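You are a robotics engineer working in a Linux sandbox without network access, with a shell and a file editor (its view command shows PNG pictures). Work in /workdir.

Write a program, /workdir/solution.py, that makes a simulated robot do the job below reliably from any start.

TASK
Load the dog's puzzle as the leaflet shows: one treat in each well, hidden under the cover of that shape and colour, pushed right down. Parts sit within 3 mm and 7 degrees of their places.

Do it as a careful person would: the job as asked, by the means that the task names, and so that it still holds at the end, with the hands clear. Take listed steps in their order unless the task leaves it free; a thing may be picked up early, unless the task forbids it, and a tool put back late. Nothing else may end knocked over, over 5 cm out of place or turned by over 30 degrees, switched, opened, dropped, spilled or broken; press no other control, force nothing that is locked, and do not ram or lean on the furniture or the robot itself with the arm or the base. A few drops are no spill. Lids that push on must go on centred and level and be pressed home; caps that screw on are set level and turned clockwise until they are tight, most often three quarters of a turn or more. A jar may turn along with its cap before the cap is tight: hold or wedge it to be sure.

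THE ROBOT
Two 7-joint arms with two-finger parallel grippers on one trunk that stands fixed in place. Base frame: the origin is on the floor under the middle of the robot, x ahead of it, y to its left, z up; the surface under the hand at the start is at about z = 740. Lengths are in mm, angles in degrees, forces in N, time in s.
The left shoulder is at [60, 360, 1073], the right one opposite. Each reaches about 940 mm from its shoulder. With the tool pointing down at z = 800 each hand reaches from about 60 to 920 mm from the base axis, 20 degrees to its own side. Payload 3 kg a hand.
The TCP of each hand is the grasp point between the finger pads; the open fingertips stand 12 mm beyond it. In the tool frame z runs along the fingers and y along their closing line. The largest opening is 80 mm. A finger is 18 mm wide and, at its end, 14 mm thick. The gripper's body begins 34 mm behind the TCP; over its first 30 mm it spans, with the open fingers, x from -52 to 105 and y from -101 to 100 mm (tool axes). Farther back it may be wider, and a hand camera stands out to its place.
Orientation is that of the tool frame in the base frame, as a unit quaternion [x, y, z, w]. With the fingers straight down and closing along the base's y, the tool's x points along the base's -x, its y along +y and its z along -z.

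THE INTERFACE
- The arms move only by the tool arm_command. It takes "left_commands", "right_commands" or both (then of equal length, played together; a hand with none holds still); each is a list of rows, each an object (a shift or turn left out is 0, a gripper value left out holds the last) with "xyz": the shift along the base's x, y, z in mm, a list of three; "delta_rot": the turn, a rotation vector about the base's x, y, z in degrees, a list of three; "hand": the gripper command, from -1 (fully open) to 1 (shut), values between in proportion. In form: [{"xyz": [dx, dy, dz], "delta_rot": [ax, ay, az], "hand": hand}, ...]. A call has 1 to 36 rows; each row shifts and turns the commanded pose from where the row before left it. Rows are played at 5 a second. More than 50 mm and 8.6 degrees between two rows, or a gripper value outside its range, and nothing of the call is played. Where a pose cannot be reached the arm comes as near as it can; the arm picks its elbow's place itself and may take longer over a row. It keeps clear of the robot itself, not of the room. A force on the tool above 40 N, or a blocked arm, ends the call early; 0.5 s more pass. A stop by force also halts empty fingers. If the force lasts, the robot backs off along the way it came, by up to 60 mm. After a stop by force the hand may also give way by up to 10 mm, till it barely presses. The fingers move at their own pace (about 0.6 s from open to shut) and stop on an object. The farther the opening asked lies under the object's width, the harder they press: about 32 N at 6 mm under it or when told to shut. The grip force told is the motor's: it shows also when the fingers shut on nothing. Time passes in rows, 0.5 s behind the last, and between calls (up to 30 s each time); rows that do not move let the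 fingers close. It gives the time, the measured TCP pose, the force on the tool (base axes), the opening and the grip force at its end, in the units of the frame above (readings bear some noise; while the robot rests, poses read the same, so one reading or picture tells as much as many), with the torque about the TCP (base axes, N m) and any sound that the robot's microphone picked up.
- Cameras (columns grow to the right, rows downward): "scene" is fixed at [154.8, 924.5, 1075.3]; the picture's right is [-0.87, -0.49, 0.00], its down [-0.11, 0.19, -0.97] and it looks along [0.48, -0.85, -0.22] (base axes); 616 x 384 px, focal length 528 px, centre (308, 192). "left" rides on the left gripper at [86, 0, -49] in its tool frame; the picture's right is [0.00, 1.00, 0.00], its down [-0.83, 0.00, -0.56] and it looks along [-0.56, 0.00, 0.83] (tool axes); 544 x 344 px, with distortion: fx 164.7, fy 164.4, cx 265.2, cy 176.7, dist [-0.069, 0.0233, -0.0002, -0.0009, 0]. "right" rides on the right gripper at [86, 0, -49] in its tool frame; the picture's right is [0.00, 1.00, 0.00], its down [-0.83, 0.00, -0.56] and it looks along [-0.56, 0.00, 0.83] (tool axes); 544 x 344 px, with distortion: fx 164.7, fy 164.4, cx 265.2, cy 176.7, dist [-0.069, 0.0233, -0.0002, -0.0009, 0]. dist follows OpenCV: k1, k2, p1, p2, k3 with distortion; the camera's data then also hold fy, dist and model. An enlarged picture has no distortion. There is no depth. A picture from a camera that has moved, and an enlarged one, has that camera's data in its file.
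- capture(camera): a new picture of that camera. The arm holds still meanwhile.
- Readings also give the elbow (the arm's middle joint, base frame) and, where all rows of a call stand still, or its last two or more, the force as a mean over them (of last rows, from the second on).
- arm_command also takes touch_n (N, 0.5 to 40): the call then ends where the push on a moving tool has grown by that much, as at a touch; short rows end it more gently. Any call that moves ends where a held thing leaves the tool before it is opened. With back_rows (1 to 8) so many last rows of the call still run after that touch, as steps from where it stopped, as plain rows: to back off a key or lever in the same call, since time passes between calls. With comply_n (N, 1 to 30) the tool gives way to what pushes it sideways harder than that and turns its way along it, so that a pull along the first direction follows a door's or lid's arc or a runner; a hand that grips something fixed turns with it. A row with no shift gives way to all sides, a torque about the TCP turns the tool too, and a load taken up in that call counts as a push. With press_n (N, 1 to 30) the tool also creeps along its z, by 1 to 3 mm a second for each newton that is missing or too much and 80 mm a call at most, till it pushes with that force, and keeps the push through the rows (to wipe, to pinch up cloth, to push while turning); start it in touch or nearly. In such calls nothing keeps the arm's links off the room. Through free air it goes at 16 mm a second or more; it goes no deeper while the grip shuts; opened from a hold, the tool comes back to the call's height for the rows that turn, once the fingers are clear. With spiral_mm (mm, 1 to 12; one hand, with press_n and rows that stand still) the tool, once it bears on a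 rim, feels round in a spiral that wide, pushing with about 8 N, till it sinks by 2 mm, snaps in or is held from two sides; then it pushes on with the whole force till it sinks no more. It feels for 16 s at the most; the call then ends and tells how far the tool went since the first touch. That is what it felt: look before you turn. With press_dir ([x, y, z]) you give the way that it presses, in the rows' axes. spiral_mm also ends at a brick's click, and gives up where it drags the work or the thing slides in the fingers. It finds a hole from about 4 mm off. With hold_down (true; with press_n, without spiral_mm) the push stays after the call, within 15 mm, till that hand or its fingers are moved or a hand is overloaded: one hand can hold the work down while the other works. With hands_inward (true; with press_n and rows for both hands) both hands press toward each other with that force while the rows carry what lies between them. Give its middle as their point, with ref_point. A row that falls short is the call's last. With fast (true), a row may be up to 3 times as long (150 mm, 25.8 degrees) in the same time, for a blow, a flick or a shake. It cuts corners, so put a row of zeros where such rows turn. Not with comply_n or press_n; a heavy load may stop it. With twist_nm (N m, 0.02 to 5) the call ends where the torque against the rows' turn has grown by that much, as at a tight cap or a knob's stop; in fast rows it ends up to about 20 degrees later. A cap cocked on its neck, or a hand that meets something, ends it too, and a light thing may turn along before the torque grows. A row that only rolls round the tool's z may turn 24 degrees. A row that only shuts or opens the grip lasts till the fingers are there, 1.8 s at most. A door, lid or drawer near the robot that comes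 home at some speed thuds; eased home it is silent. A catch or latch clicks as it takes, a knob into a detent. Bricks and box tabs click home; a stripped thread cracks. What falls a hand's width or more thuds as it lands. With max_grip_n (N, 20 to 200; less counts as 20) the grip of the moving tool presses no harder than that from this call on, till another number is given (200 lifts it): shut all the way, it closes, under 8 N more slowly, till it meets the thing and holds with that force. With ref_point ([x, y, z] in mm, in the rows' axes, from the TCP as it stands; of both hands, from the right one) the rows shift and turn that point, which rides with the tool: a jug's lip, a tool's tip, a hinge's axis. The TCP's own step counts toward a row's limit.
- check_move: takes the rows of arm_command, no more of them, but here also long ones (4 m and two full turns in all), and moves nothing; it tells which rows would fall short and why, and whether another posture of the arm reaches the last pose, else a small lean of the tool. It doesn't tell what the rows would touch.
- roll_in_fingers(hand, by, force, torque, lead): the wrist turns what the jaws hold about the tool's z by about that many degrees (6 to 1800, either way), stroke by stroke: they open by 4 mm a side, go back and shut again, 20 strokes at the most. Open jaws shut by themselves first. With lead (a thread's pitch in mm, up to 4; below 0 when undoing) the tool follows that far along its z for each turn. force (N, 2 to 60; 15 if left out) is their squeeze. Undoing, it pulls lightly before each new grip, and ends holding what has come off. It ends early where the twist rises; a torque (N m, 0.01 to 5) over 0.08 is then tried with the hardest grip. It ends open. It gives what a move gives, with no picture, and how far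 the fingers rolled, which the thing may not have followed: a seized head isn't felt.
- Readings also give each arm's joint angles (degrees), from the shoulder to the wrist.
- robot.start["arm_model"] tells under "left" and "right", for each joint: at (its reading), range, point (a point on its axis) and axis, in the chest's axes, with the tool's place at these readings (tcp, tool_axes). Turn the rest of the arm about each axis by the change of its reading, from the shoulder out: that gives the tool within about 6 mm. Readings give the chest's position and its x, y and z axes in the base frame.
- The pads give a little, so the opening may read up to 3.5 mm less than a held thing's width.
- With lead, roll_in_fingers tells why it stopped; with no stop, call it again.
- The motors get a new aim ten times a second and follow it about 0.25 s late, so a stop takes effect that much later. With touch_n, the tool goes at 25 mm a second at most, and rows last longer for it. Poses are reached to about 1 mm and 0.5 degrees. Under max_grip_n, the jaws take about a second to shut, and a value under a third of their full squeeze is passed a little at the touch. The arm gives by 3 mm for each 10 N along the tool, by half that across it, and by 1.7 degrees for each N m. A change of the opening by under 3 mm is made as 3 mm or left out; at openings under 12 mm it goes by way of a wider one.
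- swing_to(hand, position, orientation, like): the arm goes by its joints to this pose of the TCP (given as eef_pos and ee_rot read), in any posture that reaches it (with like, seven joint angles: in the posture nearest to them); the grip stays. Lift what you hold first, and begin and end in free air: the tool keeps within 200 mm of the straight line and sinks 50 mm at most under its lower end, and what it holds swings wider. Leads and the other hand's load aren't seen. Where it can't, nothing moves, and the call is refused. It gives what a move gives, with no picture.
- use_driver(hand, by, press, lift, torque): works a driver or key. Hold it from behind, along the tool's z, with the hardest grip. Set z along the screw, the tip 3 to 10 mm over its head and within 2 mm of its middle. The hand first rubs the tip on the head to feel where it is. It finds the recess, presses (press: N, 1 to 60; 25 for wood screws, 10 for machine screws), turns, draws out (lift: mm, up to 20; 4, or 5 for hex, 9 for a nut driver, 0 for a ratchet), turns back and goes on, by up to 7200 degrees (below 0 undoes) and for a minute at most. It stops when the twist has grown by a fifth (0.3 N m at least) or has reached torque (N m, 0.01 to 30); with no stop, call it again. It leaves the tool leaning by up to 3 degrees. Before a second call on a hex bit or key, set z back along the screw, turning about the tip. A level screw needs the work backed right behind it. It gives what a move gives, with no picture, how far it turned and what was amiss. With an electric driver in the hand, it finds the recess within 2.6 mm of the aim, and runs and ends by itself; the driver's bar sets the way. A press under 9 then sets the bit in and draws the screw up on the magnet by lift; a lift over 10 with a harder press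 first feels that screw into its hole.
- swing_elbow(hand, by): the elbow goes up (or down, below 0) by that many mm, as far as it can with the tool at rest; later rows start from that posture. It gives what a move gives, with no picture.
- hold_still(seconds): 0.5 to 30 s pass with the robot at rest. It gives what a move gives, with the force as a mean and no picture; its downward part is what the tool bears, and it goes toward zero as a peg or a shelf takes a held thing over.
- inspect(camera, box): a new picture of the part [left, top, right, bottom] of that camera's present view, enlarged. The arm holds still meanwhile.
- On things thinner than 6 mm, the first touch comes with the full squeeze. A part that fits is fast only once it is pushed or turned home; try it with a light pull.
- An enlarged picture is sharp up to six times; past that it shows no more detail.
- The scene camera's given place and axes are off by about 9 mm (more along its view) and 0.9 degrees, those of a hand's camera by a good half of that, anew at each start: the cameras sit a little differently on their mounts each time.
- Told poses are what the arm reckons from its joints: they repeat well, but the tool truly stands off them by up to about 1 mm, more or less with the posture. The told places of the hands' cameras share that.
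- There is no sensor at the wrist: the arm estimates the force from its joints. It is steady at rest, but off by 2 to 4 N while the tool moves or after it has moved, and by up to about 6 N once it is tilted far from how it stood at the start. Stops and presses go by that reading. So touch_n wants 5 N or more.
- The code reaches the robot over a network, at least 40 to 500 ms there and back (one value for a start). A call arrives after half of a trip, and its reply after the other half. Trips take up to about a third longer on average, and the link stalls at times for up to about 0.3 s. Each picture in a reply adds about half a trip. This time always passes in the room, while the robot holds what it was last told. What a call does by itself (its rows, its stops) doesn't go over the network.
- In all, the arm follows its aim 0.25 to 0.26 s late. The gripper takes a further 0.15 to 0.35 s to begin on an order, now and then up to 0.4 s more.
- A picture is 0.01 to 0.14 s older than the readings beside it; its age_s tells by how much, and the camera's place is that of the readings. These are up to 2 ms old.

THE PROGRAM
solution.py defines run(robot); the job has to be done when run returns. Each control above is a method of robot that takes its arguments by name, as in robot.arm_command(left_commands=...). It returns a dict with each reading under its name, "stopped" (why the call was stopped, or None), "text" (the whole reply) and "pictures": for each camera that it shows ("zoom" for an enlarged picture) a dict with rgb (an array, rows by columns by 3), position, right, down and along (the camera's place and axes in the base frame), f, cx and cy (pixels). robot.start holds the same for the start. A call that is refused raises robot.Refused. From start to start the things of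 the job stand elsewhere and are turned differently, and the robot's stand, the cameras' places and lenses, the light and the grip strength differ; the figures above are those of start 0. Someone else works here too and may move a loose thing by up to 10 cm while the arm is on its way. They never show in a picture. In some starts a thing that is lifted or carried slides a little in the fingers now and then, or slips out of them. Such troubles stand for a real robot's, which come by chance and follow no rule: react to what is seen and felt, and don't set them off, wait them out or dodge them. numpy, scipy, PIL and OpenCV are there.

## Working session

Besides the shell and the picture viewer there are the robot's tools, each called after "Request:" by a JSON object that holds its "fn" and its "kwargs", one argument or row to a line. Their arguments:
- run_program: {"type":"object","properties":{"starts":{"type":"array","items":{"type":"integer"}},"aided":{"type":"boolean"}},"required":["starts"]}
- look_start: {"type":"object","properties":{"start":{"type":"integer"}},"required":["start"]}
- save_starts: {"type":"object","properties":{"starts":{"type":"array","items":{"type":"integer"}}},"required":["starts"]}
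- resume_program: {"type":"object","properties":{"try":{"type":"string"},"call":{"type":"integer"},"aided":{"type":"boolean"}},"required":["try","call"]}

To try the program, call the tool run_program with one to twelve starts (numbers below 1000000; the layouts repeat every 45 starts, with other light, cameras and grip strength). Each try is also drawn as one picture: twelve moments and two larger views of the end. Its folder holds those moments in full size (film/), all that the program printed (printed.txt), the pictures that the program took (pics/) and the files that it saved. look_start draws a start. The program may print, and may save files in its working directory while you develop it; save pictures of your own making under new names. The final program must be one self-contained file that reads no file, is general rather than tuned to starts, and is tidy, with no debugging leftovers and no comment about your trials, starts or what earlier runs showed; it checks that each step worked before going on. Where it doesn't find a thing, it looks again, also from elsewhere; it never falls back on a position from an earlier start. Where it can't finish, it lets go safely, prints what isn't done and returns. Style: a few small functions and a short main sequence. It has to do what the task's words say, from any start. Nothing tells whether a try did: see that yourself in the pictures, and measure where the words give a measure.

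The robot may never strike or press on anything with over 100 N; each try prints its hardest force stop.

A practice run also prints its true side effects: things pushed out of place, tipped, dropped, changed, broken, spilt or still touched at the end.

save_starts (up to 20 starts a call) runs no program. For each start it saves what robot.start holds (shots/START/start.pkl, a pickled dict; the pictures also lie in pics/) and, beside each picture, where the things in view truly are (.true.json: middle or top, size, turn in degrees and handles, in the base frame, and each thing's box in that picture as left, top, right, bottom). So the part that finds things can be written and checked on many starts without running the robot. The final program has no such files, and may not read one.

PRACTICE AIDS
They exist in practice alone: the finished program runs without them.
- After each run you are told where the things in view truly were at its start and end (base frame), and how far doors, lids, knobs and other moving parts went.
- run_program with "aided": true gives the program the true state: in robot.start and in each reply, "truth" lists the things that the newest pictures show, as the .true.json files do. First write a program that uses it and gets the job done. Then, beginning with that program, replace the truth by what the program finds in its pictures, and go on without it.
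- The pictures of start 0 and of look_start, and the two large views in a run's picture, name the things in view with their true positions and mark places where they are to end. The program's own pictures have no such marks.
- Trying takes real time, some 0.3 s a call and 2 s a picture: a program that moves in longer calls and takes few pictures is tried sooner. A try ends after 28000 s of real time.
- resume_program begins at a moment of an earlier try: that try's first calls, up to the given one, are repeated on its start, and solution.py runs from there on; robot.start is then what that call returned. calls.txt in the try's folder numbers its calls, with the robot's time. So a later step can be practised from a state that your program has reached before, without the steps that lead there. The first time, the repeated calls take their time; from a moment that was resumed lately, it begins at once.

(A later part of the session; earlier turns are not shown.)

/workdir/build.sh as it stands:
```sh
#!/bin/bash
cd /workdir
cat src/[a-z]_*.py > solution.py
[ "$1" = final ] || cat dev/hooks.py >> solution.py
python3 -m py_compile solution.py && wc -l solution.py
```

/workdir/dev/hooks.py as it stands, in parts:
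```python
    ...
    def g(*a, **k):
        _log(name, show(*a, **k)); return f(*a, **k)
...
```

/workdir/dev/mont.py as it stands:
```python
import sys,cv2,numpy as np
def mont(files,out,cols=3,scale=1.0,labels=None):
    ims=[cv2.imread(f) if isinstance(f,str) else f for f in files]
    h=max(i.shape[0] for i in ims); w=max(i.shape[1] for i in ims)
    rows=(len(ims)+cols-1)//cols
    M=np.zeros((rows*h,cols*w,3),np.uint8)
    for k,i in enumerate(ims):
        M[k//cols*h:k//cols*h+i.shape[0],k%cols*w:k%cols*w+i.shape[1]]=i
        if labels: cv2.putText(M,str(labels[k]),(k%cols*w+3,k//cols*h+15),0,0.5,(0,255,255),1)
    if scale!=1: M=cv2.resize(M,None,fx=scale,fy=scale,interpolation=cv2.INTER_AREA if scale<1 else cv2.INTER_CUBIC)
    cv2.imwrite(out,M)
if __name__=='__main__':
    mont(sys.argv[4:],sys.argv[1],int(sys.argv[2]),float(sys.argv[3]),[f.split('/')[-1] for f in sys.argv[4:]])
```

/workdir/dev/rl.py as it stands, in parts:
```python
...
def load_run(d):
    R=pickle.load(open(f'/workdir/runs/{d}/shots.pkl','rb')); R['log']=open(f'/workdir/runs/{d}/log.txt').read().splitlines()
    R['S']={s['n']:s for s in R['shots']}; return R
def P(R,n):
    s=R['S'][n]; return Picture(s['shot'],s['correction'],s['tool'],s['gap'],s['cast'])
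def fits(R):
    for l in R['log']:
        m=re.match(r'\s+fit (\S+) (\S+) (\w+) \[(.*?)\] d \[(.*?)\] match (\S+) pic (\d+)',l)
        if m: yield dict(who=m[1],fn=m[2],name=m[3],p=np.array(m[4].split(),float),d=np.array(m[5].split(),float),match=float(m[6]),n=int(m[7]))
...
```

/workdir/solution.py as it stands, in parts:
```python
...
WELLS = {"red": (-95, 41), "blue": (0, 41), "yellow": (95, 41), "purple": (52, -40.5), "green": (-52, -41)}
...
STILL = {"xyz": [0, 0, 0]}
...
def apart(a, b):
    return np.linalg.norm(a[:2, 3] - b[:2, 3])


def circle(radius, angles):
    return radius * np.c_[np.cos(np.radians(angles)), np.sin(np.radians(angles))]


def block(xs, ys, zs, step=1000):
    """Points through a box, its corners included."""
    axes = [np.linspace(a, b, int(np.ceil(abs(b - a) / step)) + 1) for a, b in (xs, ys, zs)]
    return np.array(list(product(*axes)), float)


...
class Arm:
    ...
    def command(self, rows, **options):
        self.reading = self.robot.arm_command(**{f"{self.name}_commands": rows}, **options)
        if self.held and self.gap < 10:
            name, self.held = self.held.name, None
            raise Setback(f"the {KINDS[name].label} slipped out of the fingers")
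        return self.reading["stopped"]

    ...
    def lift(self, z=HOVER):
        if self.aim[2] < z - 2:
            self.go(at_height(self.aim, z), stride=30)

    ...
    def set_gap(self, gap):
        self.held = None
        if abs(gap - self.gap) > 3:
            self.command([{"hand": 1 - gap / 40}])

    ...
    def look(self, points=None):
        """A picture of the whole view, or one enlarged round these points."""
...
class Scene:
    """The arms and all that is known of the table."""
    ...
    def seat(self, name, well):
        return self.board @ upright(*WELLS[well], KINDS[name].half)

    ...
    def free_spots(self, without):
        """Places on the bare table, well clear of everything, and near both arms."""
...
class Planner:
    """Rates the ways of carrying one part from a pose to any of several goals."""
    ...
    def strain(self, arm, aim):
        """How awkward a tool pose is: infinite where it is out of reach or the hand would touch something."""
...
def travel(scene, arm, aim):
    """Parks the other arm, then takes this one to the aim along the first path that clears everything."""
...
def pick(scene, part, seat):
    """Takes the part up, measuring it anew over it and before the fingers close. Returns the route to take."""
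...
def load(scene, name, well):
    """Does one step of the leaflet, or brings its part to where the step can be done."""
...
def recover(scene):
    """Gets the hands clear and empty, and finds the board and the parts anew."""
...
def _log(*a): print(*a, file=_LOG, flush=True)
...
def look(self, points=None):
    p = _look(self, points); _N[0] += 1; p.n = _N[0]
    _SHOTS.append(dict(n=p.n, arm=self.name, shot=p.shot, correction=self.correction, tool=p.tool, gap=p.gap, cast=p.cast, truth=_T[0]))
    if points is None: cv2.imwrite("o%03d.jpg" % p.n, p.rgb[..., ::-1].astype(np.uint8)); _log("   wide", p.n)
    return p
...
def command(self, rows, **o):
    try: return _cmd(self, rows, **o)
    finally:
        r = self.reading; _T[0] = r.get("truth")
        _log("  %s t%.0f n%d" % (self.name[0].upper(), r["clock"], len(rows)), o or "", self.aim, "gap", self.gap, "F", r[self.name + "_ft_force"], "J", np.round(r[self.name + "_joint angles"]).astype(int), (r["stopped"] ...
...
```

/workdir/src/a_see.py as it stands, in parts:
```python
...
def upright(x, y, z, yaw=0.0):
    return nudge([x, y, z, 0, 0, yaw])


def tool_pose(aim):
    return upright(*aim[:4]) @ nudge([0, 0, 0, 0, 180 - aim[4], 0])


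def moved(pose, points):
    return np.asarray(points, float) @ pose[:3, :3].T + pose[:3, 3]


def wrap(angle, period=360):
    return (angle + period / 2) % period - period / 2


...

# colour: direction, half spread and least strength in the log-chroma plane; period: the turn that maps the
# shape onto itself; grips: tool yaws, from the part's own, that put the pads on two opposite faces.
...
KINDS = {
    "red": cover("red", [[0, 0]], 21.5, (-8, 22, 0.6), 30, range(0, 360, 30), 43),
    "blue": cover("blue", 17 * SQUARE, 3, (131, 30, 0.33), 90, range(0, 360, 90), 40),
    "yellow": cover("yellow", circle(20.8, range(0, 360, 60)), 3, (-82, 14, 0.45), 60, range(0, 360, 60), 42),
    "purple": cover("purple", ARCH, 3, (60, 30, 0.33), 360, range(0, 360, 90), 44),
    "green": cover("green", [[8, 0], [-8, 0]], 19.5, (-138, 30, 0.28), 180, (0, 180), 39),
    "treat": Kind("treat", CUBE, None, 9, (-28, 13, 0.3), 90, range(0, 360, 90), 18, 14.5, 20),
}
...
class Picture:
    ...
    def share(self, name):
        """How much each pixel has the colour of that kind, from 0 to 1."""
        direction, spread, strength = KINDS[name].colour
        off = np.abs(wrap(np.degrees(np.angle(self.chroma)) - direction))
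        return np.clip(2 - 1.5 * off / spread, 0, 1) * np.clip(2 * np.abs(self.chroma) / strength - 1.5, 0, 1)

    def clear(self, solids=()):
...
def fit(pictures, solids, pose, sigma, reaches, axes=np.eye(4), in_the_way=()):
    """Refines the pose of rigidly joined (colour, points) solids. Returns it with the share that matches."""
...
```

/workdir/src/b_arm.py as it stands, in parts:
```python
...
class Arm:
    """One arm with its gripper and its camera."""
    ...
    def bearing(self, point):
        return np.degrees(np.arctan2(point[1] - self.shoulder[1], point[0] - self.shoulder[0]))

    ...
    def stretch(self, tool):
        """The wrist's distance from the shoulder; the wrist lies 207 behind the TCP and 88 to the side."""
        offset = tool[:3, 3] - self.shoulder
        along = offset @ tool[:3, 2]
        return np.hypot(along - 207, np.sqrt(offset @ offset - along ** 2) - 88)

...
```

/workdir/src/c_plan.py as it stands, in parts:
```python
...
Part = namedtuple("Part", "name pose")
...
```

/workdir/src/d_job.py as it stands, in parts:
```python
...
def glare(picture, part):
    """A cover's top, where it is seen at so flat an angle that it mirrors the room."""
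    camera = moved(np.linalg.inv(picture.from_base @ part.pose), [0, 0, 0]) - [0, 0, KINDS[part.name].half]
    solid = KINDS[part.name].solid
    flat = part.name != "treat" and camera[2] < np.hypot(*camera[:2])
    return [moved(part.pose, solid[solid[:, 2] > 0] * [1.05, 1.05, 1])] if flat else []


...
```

View /workdir/dev/m.png

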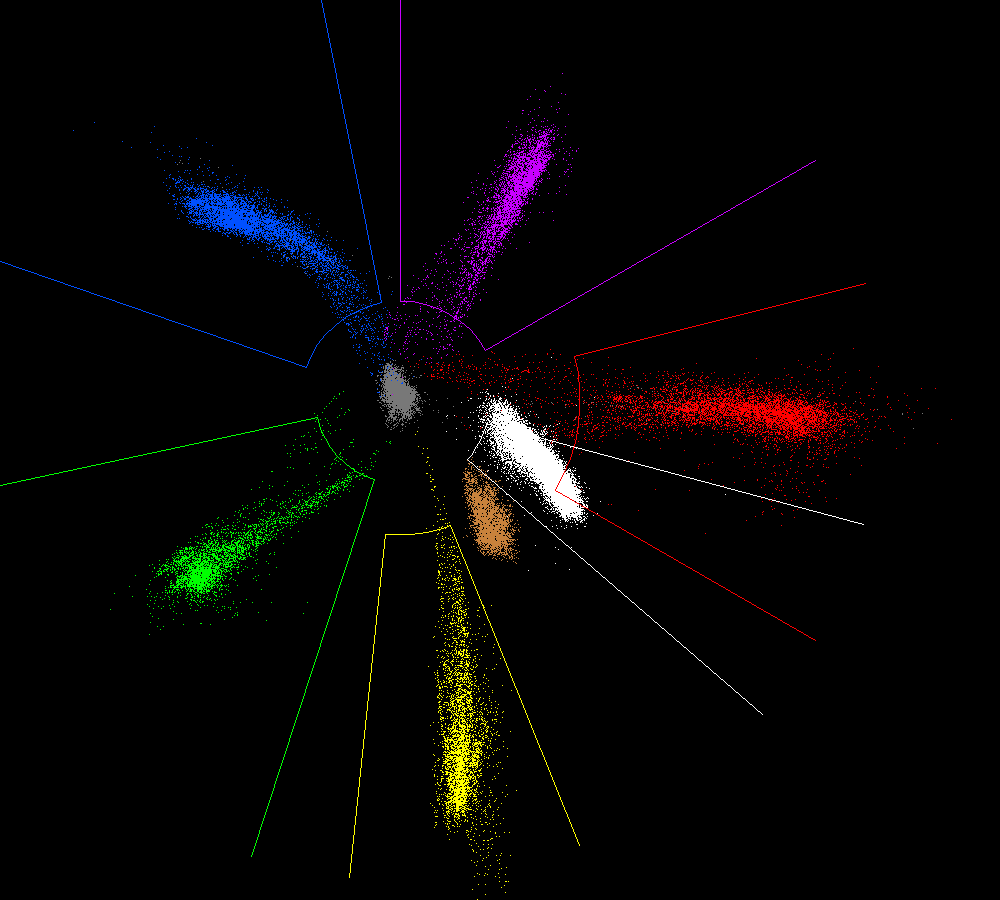

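```bash
cd /workdir; python3 - <<'E'
s=open('src/a_see.py').read()
s=s.replace('''        direction, spread, strength = KINDS[name].colour
        off = np.abs(wrap(np.degrees(np.angle(self.chroma)) - direction))
        return np.clip(2 - 1.5 * off / spread, 0, 1) * np.clip(2 * np.abs(self.chroma) / strength - 1.5, 0, 1)
''','''        pale, deep, width = KINDS[name].colour
        nearest = pale + (deep - pale) * np.clip(((self.chroma - pale) / (deep - pale)).real, 0, 1)
        return np.clip(2.5 - 2 * np.abs(self.chroma - nearest) / width, 0, 1)
''')
s=s.replace("(-8, 22, 0.6)","(0.88, 2.4 - 0.2j, 0.3)").replace("(131, 30, 0.33)","(-0.36 + 0.46j, -1.3 + 0.95j, 0.27)")
s=s.replace("(-82, 14, 0.45)","(0.12 - 0.68j, 0.25 - 2.2j, 0.2)").replace("(60, 30, 0.33)","(0.24 + 0.48j, 0.7 + 1.4j, 0.24)")
s=s.replace("(-138, 30, 0.28)","(-0.36 - 0.38j, -1.2 - 0.9j, 0.26)").replace("(-28, 13, 0.3)","(0.32 - 0.03j, 0.65 - 0.44j, 0.135)")
s=s.replace("# colour: direction, half spread and least strength in the log-chroma plane;","# colour: the two ends and the half width of its streak in the log-chroma plane;")
open('src/a_see.py','w').write(s)
E
cd dev; cat > t9.py <<'E'
from rl import *
import os
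out={}
for d in sorted(os.listdir('/workdir/runs')):
    if not d.startswith(('012')) and d not in('011_start0','011_start5'): continue
    R=load_run(d); L=list(fits(R))
    for f in L:
        if f['match']<.05: continue
        n=f['name']; p=P(R,f['n']); v=f['p']+f['d']; pose=upright(*v[:4]); hide=[]
        if f['fn']=='measure_well' or f['who']=='load':
            hide=[moved(upright(*(g['p']+g['d'])[:4]),KINDS[g['name']].solid) for g in L if g['n']==f['n'] and g['who']=='bring_over']
        if f['fn']=='measure_well': o,m=fit([p],[(n,KINDS[n].rim)],pose,[4,4,.7,.1,.1,.7],[3,2,1.5],in_the_way=hide)
        else: o,m=fit([p],[(n,KINDS[n].solid)],pose,[3,3,.2 if f['who'] in('put_treat','load') else 2,.3,.3,4],[3,2,1.5],in_the_way=hide+glare(p,Part(n,pose)))
        out.setdefault((f['who'],f['fn'],n),[]).append((f['match'],m,np.linalg.norm((o-pose)[:3,3]),d,f['n']))
for k,v in sorted(out.items()):
    a=np.array([x[:3] for x in v]); i=a[:,1].argmin(); print(k,len(v),'old',np.percentile(a[:,0],[0,50]),'new',np.percentile(a[:,1],[0,50]),'shift',np.percentile(a[:,2],[50,100]),v[i][3:])
E
python3 t9.py
```

```text
('bring_over', 'measure', 'blue') 11 old [1. 1.] new [0.97 1.  ] shift [0.14 0.23] ('012_start21', 54)
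('bring_over', 'measure', 'green') 7 old [1. 1.] new [1. 1.] shift [0.14 0.2 ] ('011_start0', 63)
('bring_over', 'measure', 'purple') 6 old [0.97 0.98] new [1. 1.] shift [0.15 0.47] ('011_start0', 60)
('bring_over', 'measure', 'red') 11 old [0.94 1.  ] new [0.94 1.  ] shift [0.18 0.4 ] ('012_start4', 53)
('bring_over', 'measure', 'treat') 49 old [0.84 1.  ] new [0.95 1.  ] shift [0.14 1.48] ('012_start21', 32)
('bring_over', 'measure', 'yellow') 7 old [0.97 1.  ] new [0.97 1.  ] shift [0.1  0.29] ('012_start20', 53)
('load', 'put_cover', 'treat') 35 old [0.61 0.81] new [0.68 0.97] shift [0.11 0.23] ('012_start21', 63)
('put_treat', 'measure', 'treat') 47 old [0.62 0.75] new [0.75 1.  ] shift [0.07 0.16] ('012_start16', 55)
('put_treat', 'measure_well', 'blue') 11 old [0.9  0.99] new [0.84 0.99] shift [0.2  0.27] ('012_start21', 29)
('put_treat', 'measure_well', 'green') 8 old [0.96 0.99] new [0.91 0.98] shift [0.1  0.14] ('012_start21', 41)
('put_treat', 'measure_well', 'purple') 8 old [1. 1.] new [0.97 1.  ] shift [0.09 0.3 ] ('011_start0', 39)
('put_treat', 'measure_well', 'red') 10 old [0.74 1.  ] new [0.55 0.94] shift [0.14 0.31] ('012_start21', 25)
('put_treat', 'measure_well', 'yellow') 10 old [1. 1.] new [1. 1.] shift [0.23 0.4 ] ('011_start0', 35)
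('remeasure', 'measure', 'blue') 24 old [0.98 1.  ] new [0.98 1.  ] shift [0.07 0.12] ('011_start5', 48)
('remeasure', 'measure', 'green') 14 old [0.98 1.  ] new [0.97 1.  ] shift [0.07 0.12] ('012_start16', 75)
('remeasure', 'measure', 'purple') 18 old [0.23 0.98] new [0.22 0.98] shift [0.1  2.38] ('012_start14', 81)
('remeasure', 'measure', 'red') 22 old [0.89 0.98] new [0.88 0.98] shift [0.06 0.42] ('011_start5', 44)
('remeasure', 'measure', 'treat') 118 old [0.38 0.96] new [0.79 1.  ] shift [0.24 3.54] ('012_start11', 44)
('remeasure', 'measure', 'yellow') 17 old [0.98 1.  ] new [0.98 1.  ] shift [0.07 0.15] ('012_start14', 73)
('seat_seen', 'measure_well', 'blue') 19 old [0.89 0.99] new [0.82 0.99] shift [0.19 0.33] ('012_start21', 28)
('seat_seen', 'measure_well', 'green') 14 old [0.79 0.97] new [0.69 0.94] shift [0.12 0.78] ('012_start21', 63)
('seat_seen', 'measure_well', 'purple') 14 old [0.95 1.  ] new [0.81 1.  ] shift [0.14 0.39] ('012_start16', 70)
('seat_seen', 'measure_well', 'red') 19 old [0.76 1.  ] new [0.59 0.9 ] shift [0.42 0.81] ('012_start21', 24)
('seat_seen', 'measure_well', 'yellow') 17 old [0.99 1.  ] new [0.99 1.  ] shift [0.16 0.4 ] ('012_start11', 74)
```

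```bash
cd /workdir; python3 - <<'E'
s=open('src/a_see.py').read()
s=s.replace("(0.88, 2.4 - 0.2j, 0.3)","(1.1 - 0.1j, 2.4 - 0.4j, 0.5)").replace("(-0.36 + 0.46j, -1.3 + 0.95j, 0.27)","(-0.48 + 0.48j, -1.3 + 0.9j, 0.38)")
s=s.replace("(0.24 + 0.48j, 0.7 + 1.4j, 0.24)","(0.32 + 0.54j, 0.7 + 1.4j, 0.33)")
s=s.replace("(-0.36 - 0.38j, -1.2 - 0.9j, 0.26)","(-0.45 - 0.5j, -1.2 - 1j, 0.39)")
open('src/a_see.py','w').write(s)
E
cd dev; python3 t9.py | grep -v "treat')\|yellow"
```

```text
('bring_over', 'measure', 'blue') 11 old [1. 1.] new [0.97 1.  ] shift [0.15 0.18] ('012_start21', 54)
('bring_over', 'measure', 'green') 7 old [1. 1.] new [0.94 1.  ] shift [0.14 0.17] ('012_start11', 80)
('bring_over', 'measure', 'purple') 6 old [0.97 0.98] new [0.97 1.  ] shift [0.15 0.53] ('012_start20', 56)
('bring_over', 'measure', 'red') 11 old [0.94 1.  ] new [0.94 1.  ] shift [0.16 0.33] ('012_start11', 65)
('put_treat', 'measure_well', 'blue') 11 old [0.9  0.99] new [0.84 0.99] shift [0.2  0.26] ('012_start21', 29)
('put_treat', 'measure_well', 'green') 8 old [0.96 0.99] new [1. 1.] shift [0.17 0.31] ('011_start0', 43)
('put_treat', 'measure_well', 'purple') 8 old [1. 1.] new [1. 1.] shift [0.13 0.37] ('011_start0', 39)
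('put_treat', 'measure_well', 'red') 10 old [0.74 1.  ] new [0.75 1.  ] shift [0.12 0.25] ('012_start21', 25)
('remeasure', 'measure', 'blue') 24 old [0.98 1.  ] new [0.98 1.  ] shift [0.07 0.12] ('011_start5', 48)
('remeasure', 'measure', 'green') 14 old [0.98 1.  ] new [0.97 1.  ] shift [0.06 0.13] ('012_start16', 75)
('remeasure', 'measure', 'purple') 18 old [0.23 0.98] new [0.22 0.98] shift [0.1  2.38] ('012_start14', 81)
('remeasure', 'measure', 'red') 22 old [0.89 0.98] new [0.83 0.98] shift [0.06 0.41] ('012_start20', 43)
('seat_seen', 'measure_well', 'blue') 19 old [0.89 0.99] new [0.84 0.99] shift [0.19 0.32] ('012_start21', 28)
('seat_seen', 'measure_well', 'green') 14 old [0.79 0.97] new [0.79 1.  ] shift [0.23 0.67] ('012_start21', 63)
('seat_seen', 'measure_well', 'purple') 14 old [0.95 1.  ] new [0.95 1.  ] shift [0.18 0.33] ('012_start21', 60)
('seat_seen', 'measure_well', 'red') 19 old [0.76 1.  ] new [0.74 1.  ] shift [0.15 0.23] ('012_start21', 24)
```

```bash
cd /workdir; grep "standing purple\|purple .*match" runs/012_start14/log.txt | tail -12 | cut -c1-140; cd runs/012_start14; python3 ../../dev/mont.py ../../dev/m.png 3 1 o078.jpg o079.jpg o081.jpg o083.jpg o084.jpg o086.jpg
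```

```text
   standing purple [619. 195. 789.   0.   0.] -> [621.1 192.9 789.    6.7   0. ] match 0.42 pic 32
   standing purple [655. -72. 759.   0.   0.] -> [653.5 -66.  759.  -46.8   0. ] match 1.00 pic 33
   fit seat_seen measure_well purple [629.7 188.2 770.   35.9   0. ] d [-0.1 -0.   0.5  0.   0. ] match 1.00 pic 57
   fit put_treat measure_well purple [629.7 188.2 770.   35.9   0. ] d [-0.6 -0.1  0.5 -0.   0. ] match 1.00 pic 58
   fit remeasure measure purple [653.5 -66.  759.  -46.8   0. ] d [-1.7 -1.5  0.4  0.1  0.1] match 0.95 pic 75
   fit remeasure measure purple [651.9 -67.5 759.4 -46.7   0.1] d [-1.  -1.  -1.6 -0.5  0. ] match 0.95 pic 76
   standing purple [ 670. -108.  759.    0.    0.] -> [ 672.9 -106.1  759.   -49.1    0. ] match 0.90 pic 78
   fit remeasure measure purple [ 672.9 -106.1  759.   -49.1    0. ] d [-5.  -1.4 -0.5  0.4  0. ] match 0.57 pic 80
   fit remeasure measure purple [ 667.9 -107.5  758.5  -48.7    0. ] d [ 6.1  4.3 10.7  7.6  0. ] match 0.23 pic 81
   standing purple [ 670. -108.  759.    0.    0.] -> [ 673.  -106.6  759.   -48.9    0. ] match 0.86 pic 83
   fit remeasure measure purple [ 673.  -106.6  759.   -48.9    0. ] d [-4.9 -0.8 -0.7  0.1  0. ] match 0.59 pic 85
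   fit remeasure measure purple [ 668.1 -107.4  758.3  -48.8    0. ] d [ 7.   6.3  8.6 -7.1  0. ] match 0.26 pic 86
```

View /workdir/dev/m.png

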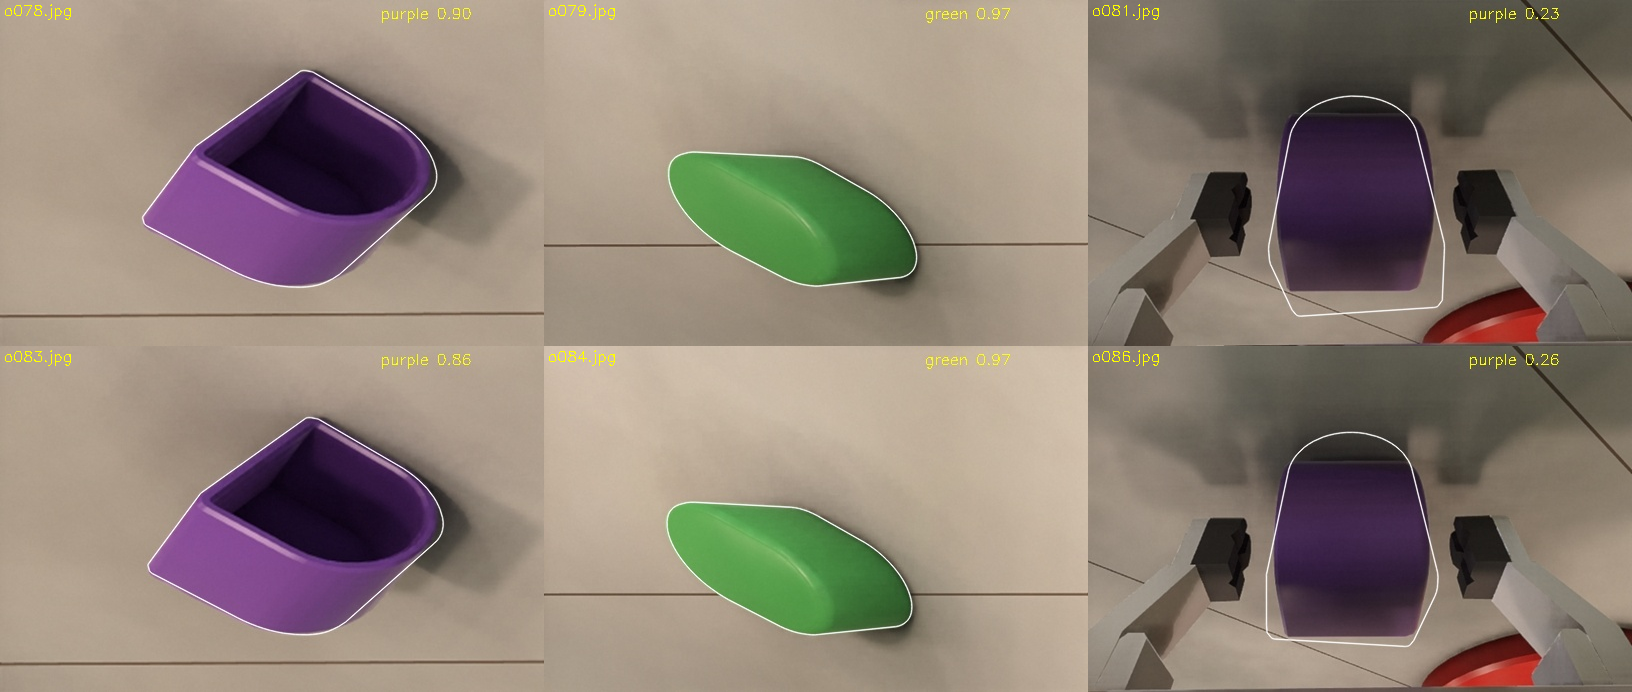

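```bash
cd /workdir; python3 - <<'E'
import pickle
s=pickle.load(open('shots/0/start.pkl','rb'))
for k,v in s['arm_model']['left'].items(): print(k,v)
print(s['arm_model']['right']['range'])
E
cp solution.py /tmp/sol_bak.py
cat src/a_see.py src/b_arm.py > solution.py; cat >> solution.py <<'E'

def rows_of(poses):
    return [{"xyz": (b - a)[:3, 3].tolist(), "delta_rot": Rotation.from_matrix(b[:3, :3] @ a[:3, :3].T).as_rotvec(degrees=True).tolist()} for a, b in zip(poses, poses[1:])]
def run(robot):
    arm = Arm(robot, "left"); f=open("log.txt","w")
    for x,y in [(420,300),(450,50),(560,250),(600,-50),(720,200)]:
        for tw in range(-150,151,30):
            b=arm.bearing([x,y]); yaw=b-45+tw
            for lean in (35,-58):
                aims=[np.array([x,y,860,b-45+tw/2,0]),np.array([x,y,860,yaw,0]),np.array([x,y,860,yaw,lean]),np.array([x,y,768,yaw,lean])]
                r=robot.check_move(left_commands=rows_of([arm.tool]+[tool_pose(a) for a in aims]))
                print(x,y,tw,lean,round(arm.stretch(tool_pose(aims[-1]))),r["text"].replace("\n"," | "),file=f,flush=True)
    print(r.keys(),file=f)
E
```

```text
at [4.84, -23.23, 7.18, 142.06, 3.1, 61.08, 10.16]
range [[-164.0, 164.0], [-99.0, 99.0], [-164.0, 164.0], [6.0, 174.0], [-164.0, 164.0], [-33.0, 179.0], [-209.0, 119.0]]
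point [[60.0, 360.0, 0.0], [60.0, 360.0, 0.0], [-64.2, 370.5, 290.4], [9.9, 353.9, 322.7], [379.4, 284.8, 208.8], [379.4, 284.8, 208.8], [466.0, 269.9, 101.7]]
axis [[0.0, 0.0, -1.0], [0.0843, 0.9964, 0.0], [0.393, -0.0333, -0.9189], [0.1981, 0.9789, 0.0493], [-0.862, 0.1501, 0.4842], [0.1726, 0.985, 0.002], [0.0003, -0.002, 1.0]]
slides [False, False, False, False, False, False, False]
tcp [466.0, 270.1, 1.7]
tool_axes [[-1.0, -0.0039, 0.0003], [-0.0039, 1.0, 0.002], [-0.0003, 0.002, -1.0]]
[[-164.0, 164.0], [-99.0, 99.0], [-164.0, 164.0], [6.0, 174.0], [-164.0, 164.0], [-33.0, 179.0], [-209.0, 119.0]]
```

Request:
{"fn": "run_program", "kwargs": {
  "starts": [0],
  "aided": true
}}

```text
start 0: the program ran to its end; ended at 23 s after 110 calls; force stops 0; side effects: none; picture: runs/013_start0/film.png
truly, at the start (base frame, mm): puzzle board middle [612.0, 217.0, 759.0], turned 162.0 degrees; dog treat middle [641.0, 494.0, 753.0], turned -92.0 degrees; red round cover middle [636.0, -67.0, 759.0], turned -1.0 degrees; dog treat middle [648.0, 442.0, 753.0], turned -89.0 degrees; blue square cover middle [726.0, 18.0, 759.0], turned 60.0 degrees; dog treat middle [705.0, 503.0, 753.0], turned -75.0 degrees; yellow hexagonal cover middle [502.0, -9.0, 759.0], turned 42.0 degrees; dog treat middle [712.0, 451.0, 753.0], turned -80.0 degrees; green oval cover middle [679.0, -157.0, 759.0], turned 91.0 degrees; dog treat middle [773.0, 486.0, 753.0], turned -92.0 degrees; purple arched cover middle [600.0, 0.0, 759.0], turned -2.0 degrees; feeder cover middle [670.0, -305.0, 754.0], turned -90.0 degrees; ant moat middle [815.0, -295.0, 753.0], turned -90.0 degrees; hanger rod middle [815.0, -390.0, 795.0], turned 90.0 degrees; nectar dish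 middle [690.0, -530.0, 774.0], turned -90.0 degrees
truly, at the end (base frame, mm): puzzle board middle [612.0, 217.0, 759.0], turned 162.0 degrees; dog treat middle [641.0, 494.0, 753.0], turned -92.0 degrees; red round cover middle [636.0, -67.0, 759.0], turned -1.0 degrees; dog treat middle [648.0, 442.0, 753.0], turned -89.0 degrees; blue square cover middle [726.0, 18.0, 759.0], turned 60.0 degrees; dog treat middle [705.0, 503.0, 753.0], turned -75.0 degrees; yellow hexagonal cover middle [502.0, -9.0, 759.0], turned 42.0 degrees; dog treat middle [712.0, 451.0, 753.0], turned -80.0 degrees; green oval cover middle [679.0, -157.0, 759.0], turned 91.0 degrees; dog treat middle [773.0, 486.0, 753.0], turned -92.0 degrees; purple arched cover middle [600.0, 0.0, 759.0], turned -2.0 degrees; feeder cover middle [670.0, -305.0, 754.0], turned -90.0 degrees; ant moat middle [815.0, -295.0, 753.0], turned -90.0 degrees; hanger rod middle [815.0, -390.0, 795.0], turned 90.0 degrees; nectar dish middle [690.0, -530.0, 774.0], turned -90.0 degrees
```

```bash
cd /workdir; head -3 runs/013_start0/log.txt | cut -c1-600; tail -1 runs/013_start0/log.txt; grep -c . runs/013_start0/log.txt; cut -d' ' -f6- runs/013_start0/log.txt | sed 's/[-0-9.]\+/N/g' | sort | uniq -c | sort -rn | cut -c1-500 | head
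```

```text
420 300 -150 35 417 every row is in reach
420 300 -150 -58 255 left hand would fall short: row 3, 4 (row 3: joint 4, 7 at its end (1 is at the shoulder); short by 2.0 mm and 34.0 degrees; another posture of the arm reaches the last pose)
420 300 -120 35 417 every row is in reach
dict_keys(['stopped', 'text', 'every row is in reach', 'truth', 'pictures'])
111
     91 every row is in reach
      4 left hand would fall short: row N, N (row N: the arm would meet the other arm; short by N mm and N degrees; another posture of the arm reaches the last pose)
      3 left hand would fall short: row N, N (row N: the arm would meet the other arm; short by N mm and N degrees; no clear posture reaches the last pose from here; it does with the tool turned by [N, N, N] degrees about the base axes)
      3 left hand would fall short: row N, N (row N: the arm is stretched; short by N mm and N degrees; no clear posture reaches the last pose from here; it does with the tool turned by [N, N, N] degrees about the base axes)
      2 left hand would fall short: row N, N (row N: the arm would meet the other arm; short by N mm and N degrees; no clear posture reaches the last pose from here)
      2 left hand would fall short: row N, N (row N: the arm is stretched; short by N mm and N degrees; no clear posture reaches the last pose from here)
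      2 left hand would fall short: row N (row N: the arm is stretched; short by N mm and N degrees; no clear posture reaches the last pose from here; it does with the tool turned by [N, N, N] degrees about the base axes)
      2 left hand would fall short: row N (row N: joint N, N at its end (N is at the shoulder); short by N mm and N degrees; another posture of the arm reaches the last pose)
      1 left hand would fall short: row N, N (row N: joint N, N at its end (N is at the shoulder); short by N mm and N degrees; another posture of the arm reaches the last pose)
      1 in reach', 'truth', 'pictures'])
```

```bash
cd /workdir; grep -v "every row is in reach" runs/013_start0/log.txt | sed 's/left hand would fall short//; s/; \(another\|no clear\).*//' | cut -c1-150; awk '{print $1,$2,$4,$5}' runs/013_start0/log.txt | sort -k4 -n | head -8
```

```text
420 300 -150 -58 255 : row 3, 4 (row 3: joint 4, 7 at its end (1 is at the shoulder); short by 2.0 mm and 34.0 degrees
450 50 -150 -58 365 : row 4 (row 4: joint 2, 5 at its end (1 is at the shoulder); short by 33.0 mm and 0.0 degrees
560 250 -150 -58 377 : row 4 (row 4: joint 2, 5 at its end (1 is at the shoulder); short by 25.0 mm and 1.0 degrees
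600 -50 -150 35 726 : row 3, 4 (row 3: the arm would meet the other arm; short by 0.0 mm and 35.0 degrees
600 -50 -120 35 726 : row 3, 4 (row 3: the arm would meet the other arm; short by 0.0 mm and 35.0 degrees
600 -50 -60 -58 597 : row 3, 4 (row 3: the arm would meet the other arm; short by 0.0 mm and 58.0 degrees
600 -50 -30 -58 684 : row 3, 4 (row 3: the arm would meet the other arm; short by 0.0 mm and 58.0 degrees
600 -50 0 -58 762 : row 3, 4 (row 3: the arm would meet the other arm; short by 0.0 mm and 58.0 degrees
600 -50 30 -58 810 : row 3, 4 (row 3: the arm would meet the other arm; short by 0.0 mm and 58.0 degrees
600 -50 60 -58 810 : row 3, 4 (row 3: the arm would meet the other arm; short by 0.0 mm and 57.0 degrees
600 -50 90 -58 762 : row 3, 4 (row 3: the arm is stretched; short by 2.0 mm and 11.0 degrees
600 -50 120 35 586 : row 3, 4 (row 3: the arm would meet the other arm; short by 0.0 mm and 34.0 degrees
600 -50 150 35 643 : row 3, 4 (row 3: the arm would meet the other arm; short by 0.0 mm and 35.0 degrees
720 200 -150 35 727 : row 4 (row 4: the arm is stretched; short by 81.0 mm and 0.0 degrees
720 200 -120 35 727 : row 4 (row 4: the arm is stretched; short by 69.0 mm and 0.0 degrees
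720 200 0 -58 763 : row 3, 4 (row 3: the arm is stretched; short by 1.0 mm and 12.0 degrees
720 200 30 -58 811 : row 3, 4 (row 3: the arm is stretched; short by 1.0 mm and 24.0 degrees
720 200 60 -58 811 : row 3, 4 (row 3: the arm is stretched; short by 1.0 mm and 24.0 degrees
720 200 90 -58 763 : row 3, 4 (row 3: the arm is stretched; short by 1.0 mm and 12.0 degrees
dict_keys(['stopped', 'text', row is
420 300 35 252
420 300 35 252
420 300 -58 255
420 300 -58 255
420 300 35 257
420 300 35 257
420 300 -58 263
```

```bash
cd /workdir/dev; cat > t10.py <<'E'
from rl import *
import os
for d in sorted(os.listdir('/workdir/runs')):
    if not d.startswith(tuple(sys.argv[1:])): continue
    R=dict(log=open(f'/workdir/runs/{d}/log.txt').read().splitlines())
    for f in fits(R):
        if f['who']=='bring_over' and (np.linalg.norm(f['d'][:3])>2.6 or abs(f['d'][4])>1.5 or f['match']<.9): print(d,f['n'],f['name'],f['d'],f['match'])
E
python3 t10.py 011 012; grep -A9 "SETBACK the blue" ../runs/012_start21/log.txt | cut -c1-150;  grep -A28 "SETBACK the treat slipped" ../runs/012_start16/log.txt | grep "standing treat\|plan"| cut -c1-150; grep "push_home" -A5 ../runs/012_start*/log.txt | grep press_n | awk '{print $5, $11}' | sed 's/,//' | sort | uniq -c | head -0; grep -h "press_n" ../runs/012_start*/log.txt | sed 's/.*press_n.: \([0-9]*\).*}\s*\[ *[-0-9.]* *[-0-9.]* *\([0-9.]*\).*/\1 \2/' | sort | awk '{a[$1]=a[$1]" "$2} END{for(k in a) print k":"a[k]}'
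```

```text
011_start5 46 red [-0.4 -1.1  1.5  0.   1.6] 1.0
012_start11 80 green [ 0.6 -0.3 -3.6  0.1  0.2] 1.0
012_start14 46 treat [ 1.  -1.  -4.4  0.1  0.7] 1.0
012_start16 24 treat [ 0.6 -1.8 -1.4 -0.   1.2] 0.87
012_start16 64 blue [ 0.6  0.2 -3.7 -0.1  0. ] 1.0
012_start21 28 treat [ 0.4  1.3  0.7 -0.2  0.7] 0.84
012_start21 32 treat [ 1.1 -0.4 -0.5  0.   1.6] 1.0
012_start21 36 treat [ 0.4 -0.5 -0.8  0.   1.6] 0.98
012_start4 34 treat [-0.8 -0.8 -2.7  0.1  0.8] 1.0
012_start9 52 treat [-0.3  2.2  2.3  0.1  1. ] 0.98
SETBACK the blue cover slipped out of the fingers pic 46
  L t269 n14  [ 516.6 -110.8  868.4  -59.7   19.9] gap 0.0 F [-0.8, -0.4, -0.3] J [ 32  30  14 118  -4  14 -14] stopped in row 14 (left hand): the hel
recover 
find_parts 
  L t274 n18  [ 469.3  330.4 1050.1   -0.1    0.1] gap 0.0 F [-0.9, -0.6, 1.1] J [  5 -23  -1 146   0  57   4] 
   wide 47
   standing blue [ 508. -108.  759.    0.    0.] -> [ 511.  -106.4  759.1   17.3    0. ] match 0.91 pic 48
   standing yellow [532.  15. 759.   0.   0.] -> [534.9  15.4 759.1  -6.    0. ] match 1.00 pic 49
   standing purple [748.   9. 759.   0.   0.] -> [ 747.3    7.5  759.1 -166.9    0. ] match 1.00 pic 50
   standing green [ 637. -108.  759.    0.    0.] -> [ 638.5 -106.4  759.1   35.1    0. ] match 0.97 pic 51
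   standing treat [760. 300. 779.   0.   0.] -> [749.7 300.2 779.   -2.2   0. ] match 0.80 pic 31
   standing treat [694. 447. 753.   0.   0.] -> [688.5 444.5 753.   -7.8   0. ] match 1.00 pic 32
   standing treat [694. 498. 753.   0.   0.] -> [690.1 496.3 753.  -11.7   0. ] match 1.00 pic 33
   standing treat [760. 498. 753.   0.   0.] -> [754.7 494.2 753.    6.    0. ] match 1.00 pic 34
   standing treat [826. 468. 753.   0.   0.] -> [818.8 466.1 753.  -11.1   0. ] match 1.00 pic 35
 plan treat [749.7 300.2 779.   -2.2   0. ] left Grip(turn=270, lean=0, skew=0, shift=0) goal [749.9 295.6 779.   -3.    0. ] cost 0.1
10: 800.7 801. 801.2
14: 819.8 820. 820.1 820.2 820.2 820.2 820.2 820.3 820.3 820.3 820.3 820.3 820.3 820.3 820.4 820.4 820.4 820.5 820.5 820.5 820.7 820.8 820.8 820.9 820.9 821. 821.6 821.6
```

```bash
cd /workdir; cat > dev/drop_data.py <<'E'

def _views(scene, spot, z):
    planner = Planner(scene, Part("blue", upright(*spot, z)))
    def stands(arm):
        for twist in (-130, -45, 45, 130):
            yaw = arm.bearing(spot) - 45 * arm.side + twist
            aims = [(*(spot - circle(back, [yaw])[0]), z + 105, yaw, 0) for back in (40, 0, 100)]
            yield from islice((aim for aim in aims if planner.strain(arm, aim) < np.inf), 1)
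    arm = max(scene.arms, key=lambda arm: len(list(stands(arm))) - np.linalg.norm(spot - arm.shoulder[:2]) / 1000)
    out = []
    for aim in stands(arm):
        travel(scene, arm, aim); arm.set_gap(80)
        out.append(arm.look(block((-38, 38), (-38, 38), (-25, 25)) + [*spot, z]).n)
    return out
def _run(robot):
    rng = np.random.default_rng(int(abs(robot.start["left_eef_pos"][0] * 10)))
    scene = Scene(robot); recover(scene)
    for name in WELLS:
        try:
            part = [p for p in scene.loose if p.name == name][0]
            route = pick(scene, part, scene.seat(name, name)); arm = route.arm
            on_board = rng.random() < 0.5 and apart(route.goal, scene.seat(name, name)) < 1
            spot = route.goal[:2, 3] + rng.normal(0, 14, 2) if on_board else scene.free_spots(None)[rng.integers(3)]
            travel(scene, arm, [*spot, rng.uniform(850, 900), arm.aim[3], rng.choice([-1, 1]) * rng.uniform(10, 45)])
            arm.set_gap(80); arm.command([STILL] * 5)
            travel(scene, arm, [*(spot - [40, 0]), 1000, 0, 0])
            T = [t for t in robot.capture(camera=arm.name)["truth"] if t["name"].startswith(name)]
            if not T: _log("DROP", name, "unseen"); continue
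            c = np.array(T[0]["centre"], float)
            _log("DROP", name, *c, T[0]["yaw"], *T[0]["size"], "pics", *_views(scene, c[:2], c[2]))
            scene.loose.append(Part(name, upright(*c)))
        except Setback as e:
            for arm in scene.arms: arm.held = None; arm.lift()
E
./build.sh; cat dev/drop_data.py >> solution.py
```

```text
1023 solution.py
```

Request:
{"fn": "run_program", "kwargs": {
  "starts": [2,3,7,8],
  "aided": true
}}

```text
start 2: the program ran to its end; ended at 210 s after 109 calls; force stops 0; side effects: none; picture: runs/014_start2/film.png
truly, at the start (base frame, mm): puzzle board middle [597.0, 182.0, 759.0], turned 9.0 degrees; dog treat middle [530.0, 477.0, 753.0], turned -127.0 degrees; red round cover middle [654.0, -208.0, 759.0], turned -138.0 degrees; dog treat middle [507.0, 431.0, 753.0], turned -123.0 degrees; blue square cover middle [722.0, -57.0, 759.0], turned -97.0 degrees; dog treat middle [588.0, 448.0, 753.0], turned -110.0 degrees; yellow hexagonal cover middle [547.0, 2.0, 759.0], turned 180.0 degrees; dog treat middle [565.0, 401.0, 753.0], turned -115.0 degrees; green oval cover middle [452.0, -100.0, 759.0], turned -177.0 degrees; dog treat middle [635.0, 395.0, 753.0], turned -127.0 degrees; purple arched cover middle [635.0, -84.0, 759.0], turned -88.0 degrees; feeder cover middle [620.0, -355.0, 754.0], turned -90.0 degrees; ant moat middle [765.0, -345.0, 753.0], turned -90.0 degrees; hanger rod middle [765.0, -440.0, 795.0], turned 90.0 degrees; treat plate middle [577.0, 425.0, 746.0], turned -117.0 degrees; puzzle leaflet middle [882.0, 122.0, 873.0], turned -91.0 degrees
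truly, at the end (base frame, mm): puzzle board middle [597.0, 182.0, 759.0], turned 9.0 degrees; dog treat middle [530.0, 477.0, 753.0], turned -127.0 degrees; red round cover middle [611.0, 178.0, 791.0], turned 110.0 degrees; dog treat middle [507.0, 431.0, 753.0], turned -123.0 degrees; blue square cover middle [584.0, 218.0, 796.0], turned -171.0 degrees; dog treat middle [588.0, 448.0, 753.0], turned -110.0 degrees; yellow hexagonal cover middle [477.0, 0.0, 759.0], turned -179.0 degrees; dog treat middle [565.0, 401.0, 753.0], turned -115.0 degrees; green oval cover middle [657.0, -163.0, 759.0], turned 7.0 degrees; dog treat middle [635.0, 395.0, 753.0], turned -127.0 degrees; purple arched cover middle [635.0, -84.0, 759.0], turned -88.0 degrees; ant moat middle [765.0, -345.0, 753.0], turned -90.0 degrees; feeder cover middle [620.0, -355.0, 754.0], turned -90.0 degrees; hanger rod middle [765.0, -440.0, 795.0], turned 90.0 degrees; puzzle leaflet middle [882.0, 122.0, 873.0], turned -91.0 degrees; treat plate middle [577.0, 425.0, 746.0], turned -117.0 degrees

start 3: the program ran to its end; ended at 231 s after 122 calls; force stops 0; side effects: dp round is still touched; picture: runs/014_start3/film.png
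truly, at the start (base frame, mm): puzzle board middle [554.0, 74.0, 759.0], turned -8.0 degrees; dog treat middle [560.0, 334.0, 753.0], turned -85.0 degrees; red round cover middle [658.0, -156.0, 759.0], turned -167.0 degrees; dog treat middle [574.0, 284.0, 753.0], turned -81.0 degrees; blue square cover middle [725.0, -213.0, 759.0], turned -72.0 degrees; dog treat middle [623.0, 351.0, 753.0], turned -68.0 degrees; yellow hexagonal cover middle [476.0, -142.0, 759.0], turned -148.0 degrees; dog treat middle [636.0, 301.0, 753.0], turned -73.0 degrees; green oval cover middle [519.0, -246.0, 759.0], turned -86.0 degrees; dog treat middle [692.0, 343.0, 753.0], turned -85.0 degrees; purple arched cover middle [703.0, -88.0, 759.0], turned -7.0 degrees; treat plate middle [630.0, 326.0, 746.0], turned -75.0 degrees; feeder cover middle [670.0, -405.0, 754.0], turned -90.0 degrees; puzzle leaflet middle [976.0, -9.0, 873.0], turned -80.0 degrees; ant moat middle [815.0, -395.0, 753.0], turned -90.0 degrees
truly, at the end (base frame, mm): puzzle board middle [554.0, 74.0, 759.0], turned -8.0 degrees; dog treat middle [560.0, 334.0, 753.0], turned -85.0 degrees; red round cover middle [378.0, -531.0, 1042.0], turned 108.0 degrees; dog treat middle [574.0, 284.0, 753.0], turned -81.0 degrees; blue square cover middle [772.0, -294.0, 759.0], turned -66.0 degrees; dog treat middle [623.0, 351.0, 753.0], turned -68.0 degrees; yellow hexagonal cover middle [802.0, 150.0, 761.0], turned -144.0 degrees; dog treat middle [636.0, 301.0, 753.0], turned -73.0 degrees; green oval cover middle [362.0, 221.0, 760.0], turned 20.0 degrees; dog treat middle [692.0, 343.0, 753.0], turned -85.0 degrees; purple arched cover middle [683.0, -86.0, 759.0], turned -4.0 degrees; treat plate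 middle [630.0, 326.0, 746.0], turned -75.0 degrees; feeder cover middle [670.0, -405.0, 754.0], turned -90.0 degrees; nectar dish middle [690.0, -630.0, 774.0], turned -90.0 degrees

start 7: the program ran to its end; ended at 280 s after 131 calls; force stops 0; side effects: dp oval on the floor; picture: runs/014_start7/film.png
truly, at the start (base frame, mm): puzzle board middle [532.0, 85.0, 759.0], turned -180.0 degrees; dog treat middle [696.0, 439.0, 753.0], turned -104.0 degrees; red round cover middle [665.0, -183.0, 759.0], turned 102.0 degrees; dog treat middle [692.0, 388.0, 753.0], turned -100.0 degrees; blue square cover middle [682.0, -93.0, 759.0], turned -80.0 degrees; dog treat middle [760.0, 435.0, 753.0], turned -87.0 degrees; yellow hexagonal cover middle [443.0, -107.0, 759.0], turned 172.0 degrees; dog treat middle [757.0, 383.0, 753.0], turned -92.0 degrees; green oval cover middle [491.0, -233.0, 759.0], turned -13.0 degrees; dog treat middle [824.0, 405.0, 753.0], turned -104.0 degrees; purple arched cover middle [551.0, -145.0, 759.0], turned 69.0 degrees; feeder cover middle [620.0, -355.0, 754.0], turned -90.0 degrees; puzzle leaflet middle [907.0, 92.0, 873.0], turned -96.0 degrees; ant moat middle [765.0, -345.0, 753.0], turned -90.0 degrees; treat plate middle [759.0, 409.0, 746.0], turned -94.0 degrees; hanger rod middle [765.0, -440.0, 795.0], turned 90.0 degrees
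truly, at the end (base frame, mm):

start 8: the program crashed; ended at 284 s after 133 calls; force stops 0; side effects: none; picture: runs/014_start8/film.png
truly, at the start (base frame, mm): puzzle board middle [675.0, 62.0, 759.0], turned 176.0 degrees; dog treat middle [524.0, 296.0, 753.0], turned -91.0 degrees; red round cover middle [616.0, -234.0, 759.0], turned -92.0 degrees; dog treat middle [532.0, 244.0, 753.0], turned -87.0 degrees; blue square cover middle [780.0, -224.0, 759.0], turned -126.0 degrees; dog treat middle [588.0, 306.0, 753.0], turned -74.0 degrees; yellow hexagonal cover middle [580.0, -141.0, 759.0], turned 91.0 degrees; dog treat middle [596.0, 254.0, 753.0], turned -79.0 degrees; green oval cover middle [467.0, -146.0, 759.0], turned -91.0 degrees; dog treat middle [656.0, 290.0, 753.0], turned -91.0 degrees; purple arched cover middle [675.0, -134.0, 759.0], turned 81.0 degrees; treat plate middle [592.0, 280.0, 746.0], turned -81.0 degrees; feeder cover middle [670.0, -405.0, 754.0], turned -90.0 degrees
truly, at the end (base frame, mm): puzzle board middle [675.0, 62.0, 759.0], turned 176.0 degrees; dog treat middle [524.0, 296.0, 753.0], turned -91.0 degrees; red round cover middle [524.0, 171.0, 759.0], turned 65.0 degrees; dog treat middle [532.0, 244.0, 753.0], turned -87.0 degrees; blue square cover middle [343.0, -62.0, 759.0], turned 56.0 degrees; dog treat middle [588.0, 306.0, 753.0], turned -74.0 degrees; yellow hexagonal cover middle [591.0, -63.0, 759.0], turned 85.0 degrees; dog treat middle [596.0, 254.0, 753.0], turned -79.0 degrees; green oval cover middle [467.0, -146.0, 759.0], turned -91.0 degrees; dog treat middle [656.0, 290.0, 753.0], turned -91.0 degrees; purple arched cover middle [625.0, 45.0, 791.0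], turned -4.0 degrees; feeder cover middle [670.0, -405.0, 754.0], turned -90.0 degrees; treat plate middle [592.0, 280.0, 746.0], turned -81.0 degrees; nectar dish middle [690.0, -630.0, 774.0], turned -90.0 degrees; ant moat middle [815.0, -395.0, 753.0], turned -90.0 degrees
Traceback (most recent call last):
  File "solution.py", line 1020, in run
    try: _run(robot)
         ~~~~^^^^^^^
  File "solution.py", line 1044, in _run
    route = pick(scene, part, scene.seat(name, name)); arm = route.arm
  File "solution.py", line 795, in pick
    arm.go(closer, stride=2, touch_n=9)
    ~~~~~~^^^^^^^^^^^^^^^^^^^^^^^^^^^^^
  File "solution.py", line 454, in go
    if stopped := self.move(*aims, **options):
                  ~~~~~~~~~^^^^^^^^^^^^^^^^^^
  File "solution.py", line 449, in move
    if stopped := self.command(rows + [STILL] * 2, **options):
                  ~~~~~~~~~~~~^^^^^^^^^^^^^^^^^^^^^^^^^^^^^^^
  File "solution.py", line 993, in command
    try: return _cmd(self, rows, **o)
                ~~~~^^^^^^^^^^^^^^^^^
  File "solution.py", line 434, in command
    self.reading = self.robot.arm_command(**{f"{self.name}_commands": rows}, **options)
                   ~~~~~~~~~~~~~~~~~~~~~~^^^^^^^^^^^^^^^^^^^^^^^^^^^^^^^^^^^^^^^^^^^^^^
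Refused: row 1 steps farther than a row can; nothing moved
```

```bash
cd /workdir; grep -h "DROP\|SETBACK" runs/014_start*/log.txt | cut -c1-120
```

```text
DROP red 613.0 181.0 791.0 101.0 43.0 43.0 38.0 pics 25 26 27 28
DROP blue 584.0 218.0 796.0 -171.0 40.0 40.0 38.0 pics 31 32 33 34
SETBACK the yellow cover is not where it was expected pic 36
SETBACK there is no way to grip the purple cover pic 36
DROP green 657.0 -163.0 759.0 7.0 55.0 39.0 38.0 pics 39 40 41 42
DROP red 423.0 115.0 992.0 108.0 43.0 43.0 38.0 pics 28 29 30 31
SETBACK the blue cover is not where it was expected pic 33
DROP yellow 802.0 150.0 761.0 -144.0 48.0 42.0 38.0 pics 36 37 38 39
SETBACK the right arm was stopped: stopped in row 5 (right hand): the force on the tool changed by as much as was asked;
DROP green 362.0 221.0 760.0 20.0 55.0 39.0 38.0 pics 43 44 45 46
DROP red 445.0 329.0 759.0 102.0 43.0 43.0 38.0 pics 31 32 33 34
DROP blue 535.0 101.0 789.0 32.0 40.0 40.0 38.0 pics 37 38 39 40
DROP yellow unseen
DROP purple unseen
DROP green unseen
DROP red 524.0 171.0 759.0 65.0 43.0 43.0 38.0 pics 24 25 26 27
DROP blue 343.0 -62.0 759.0 56.0 40.0 40.0 38.0 pics 30 31 32 33
DROP yellow 591.0 -63.0 759.0 85.0 48.0 42.0 38.0 pics 36 37 38 39
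DROP purple 625.0 45.0 791.0 -4.0 40.0 44.0 38.0 pics 42 43 44 45
```

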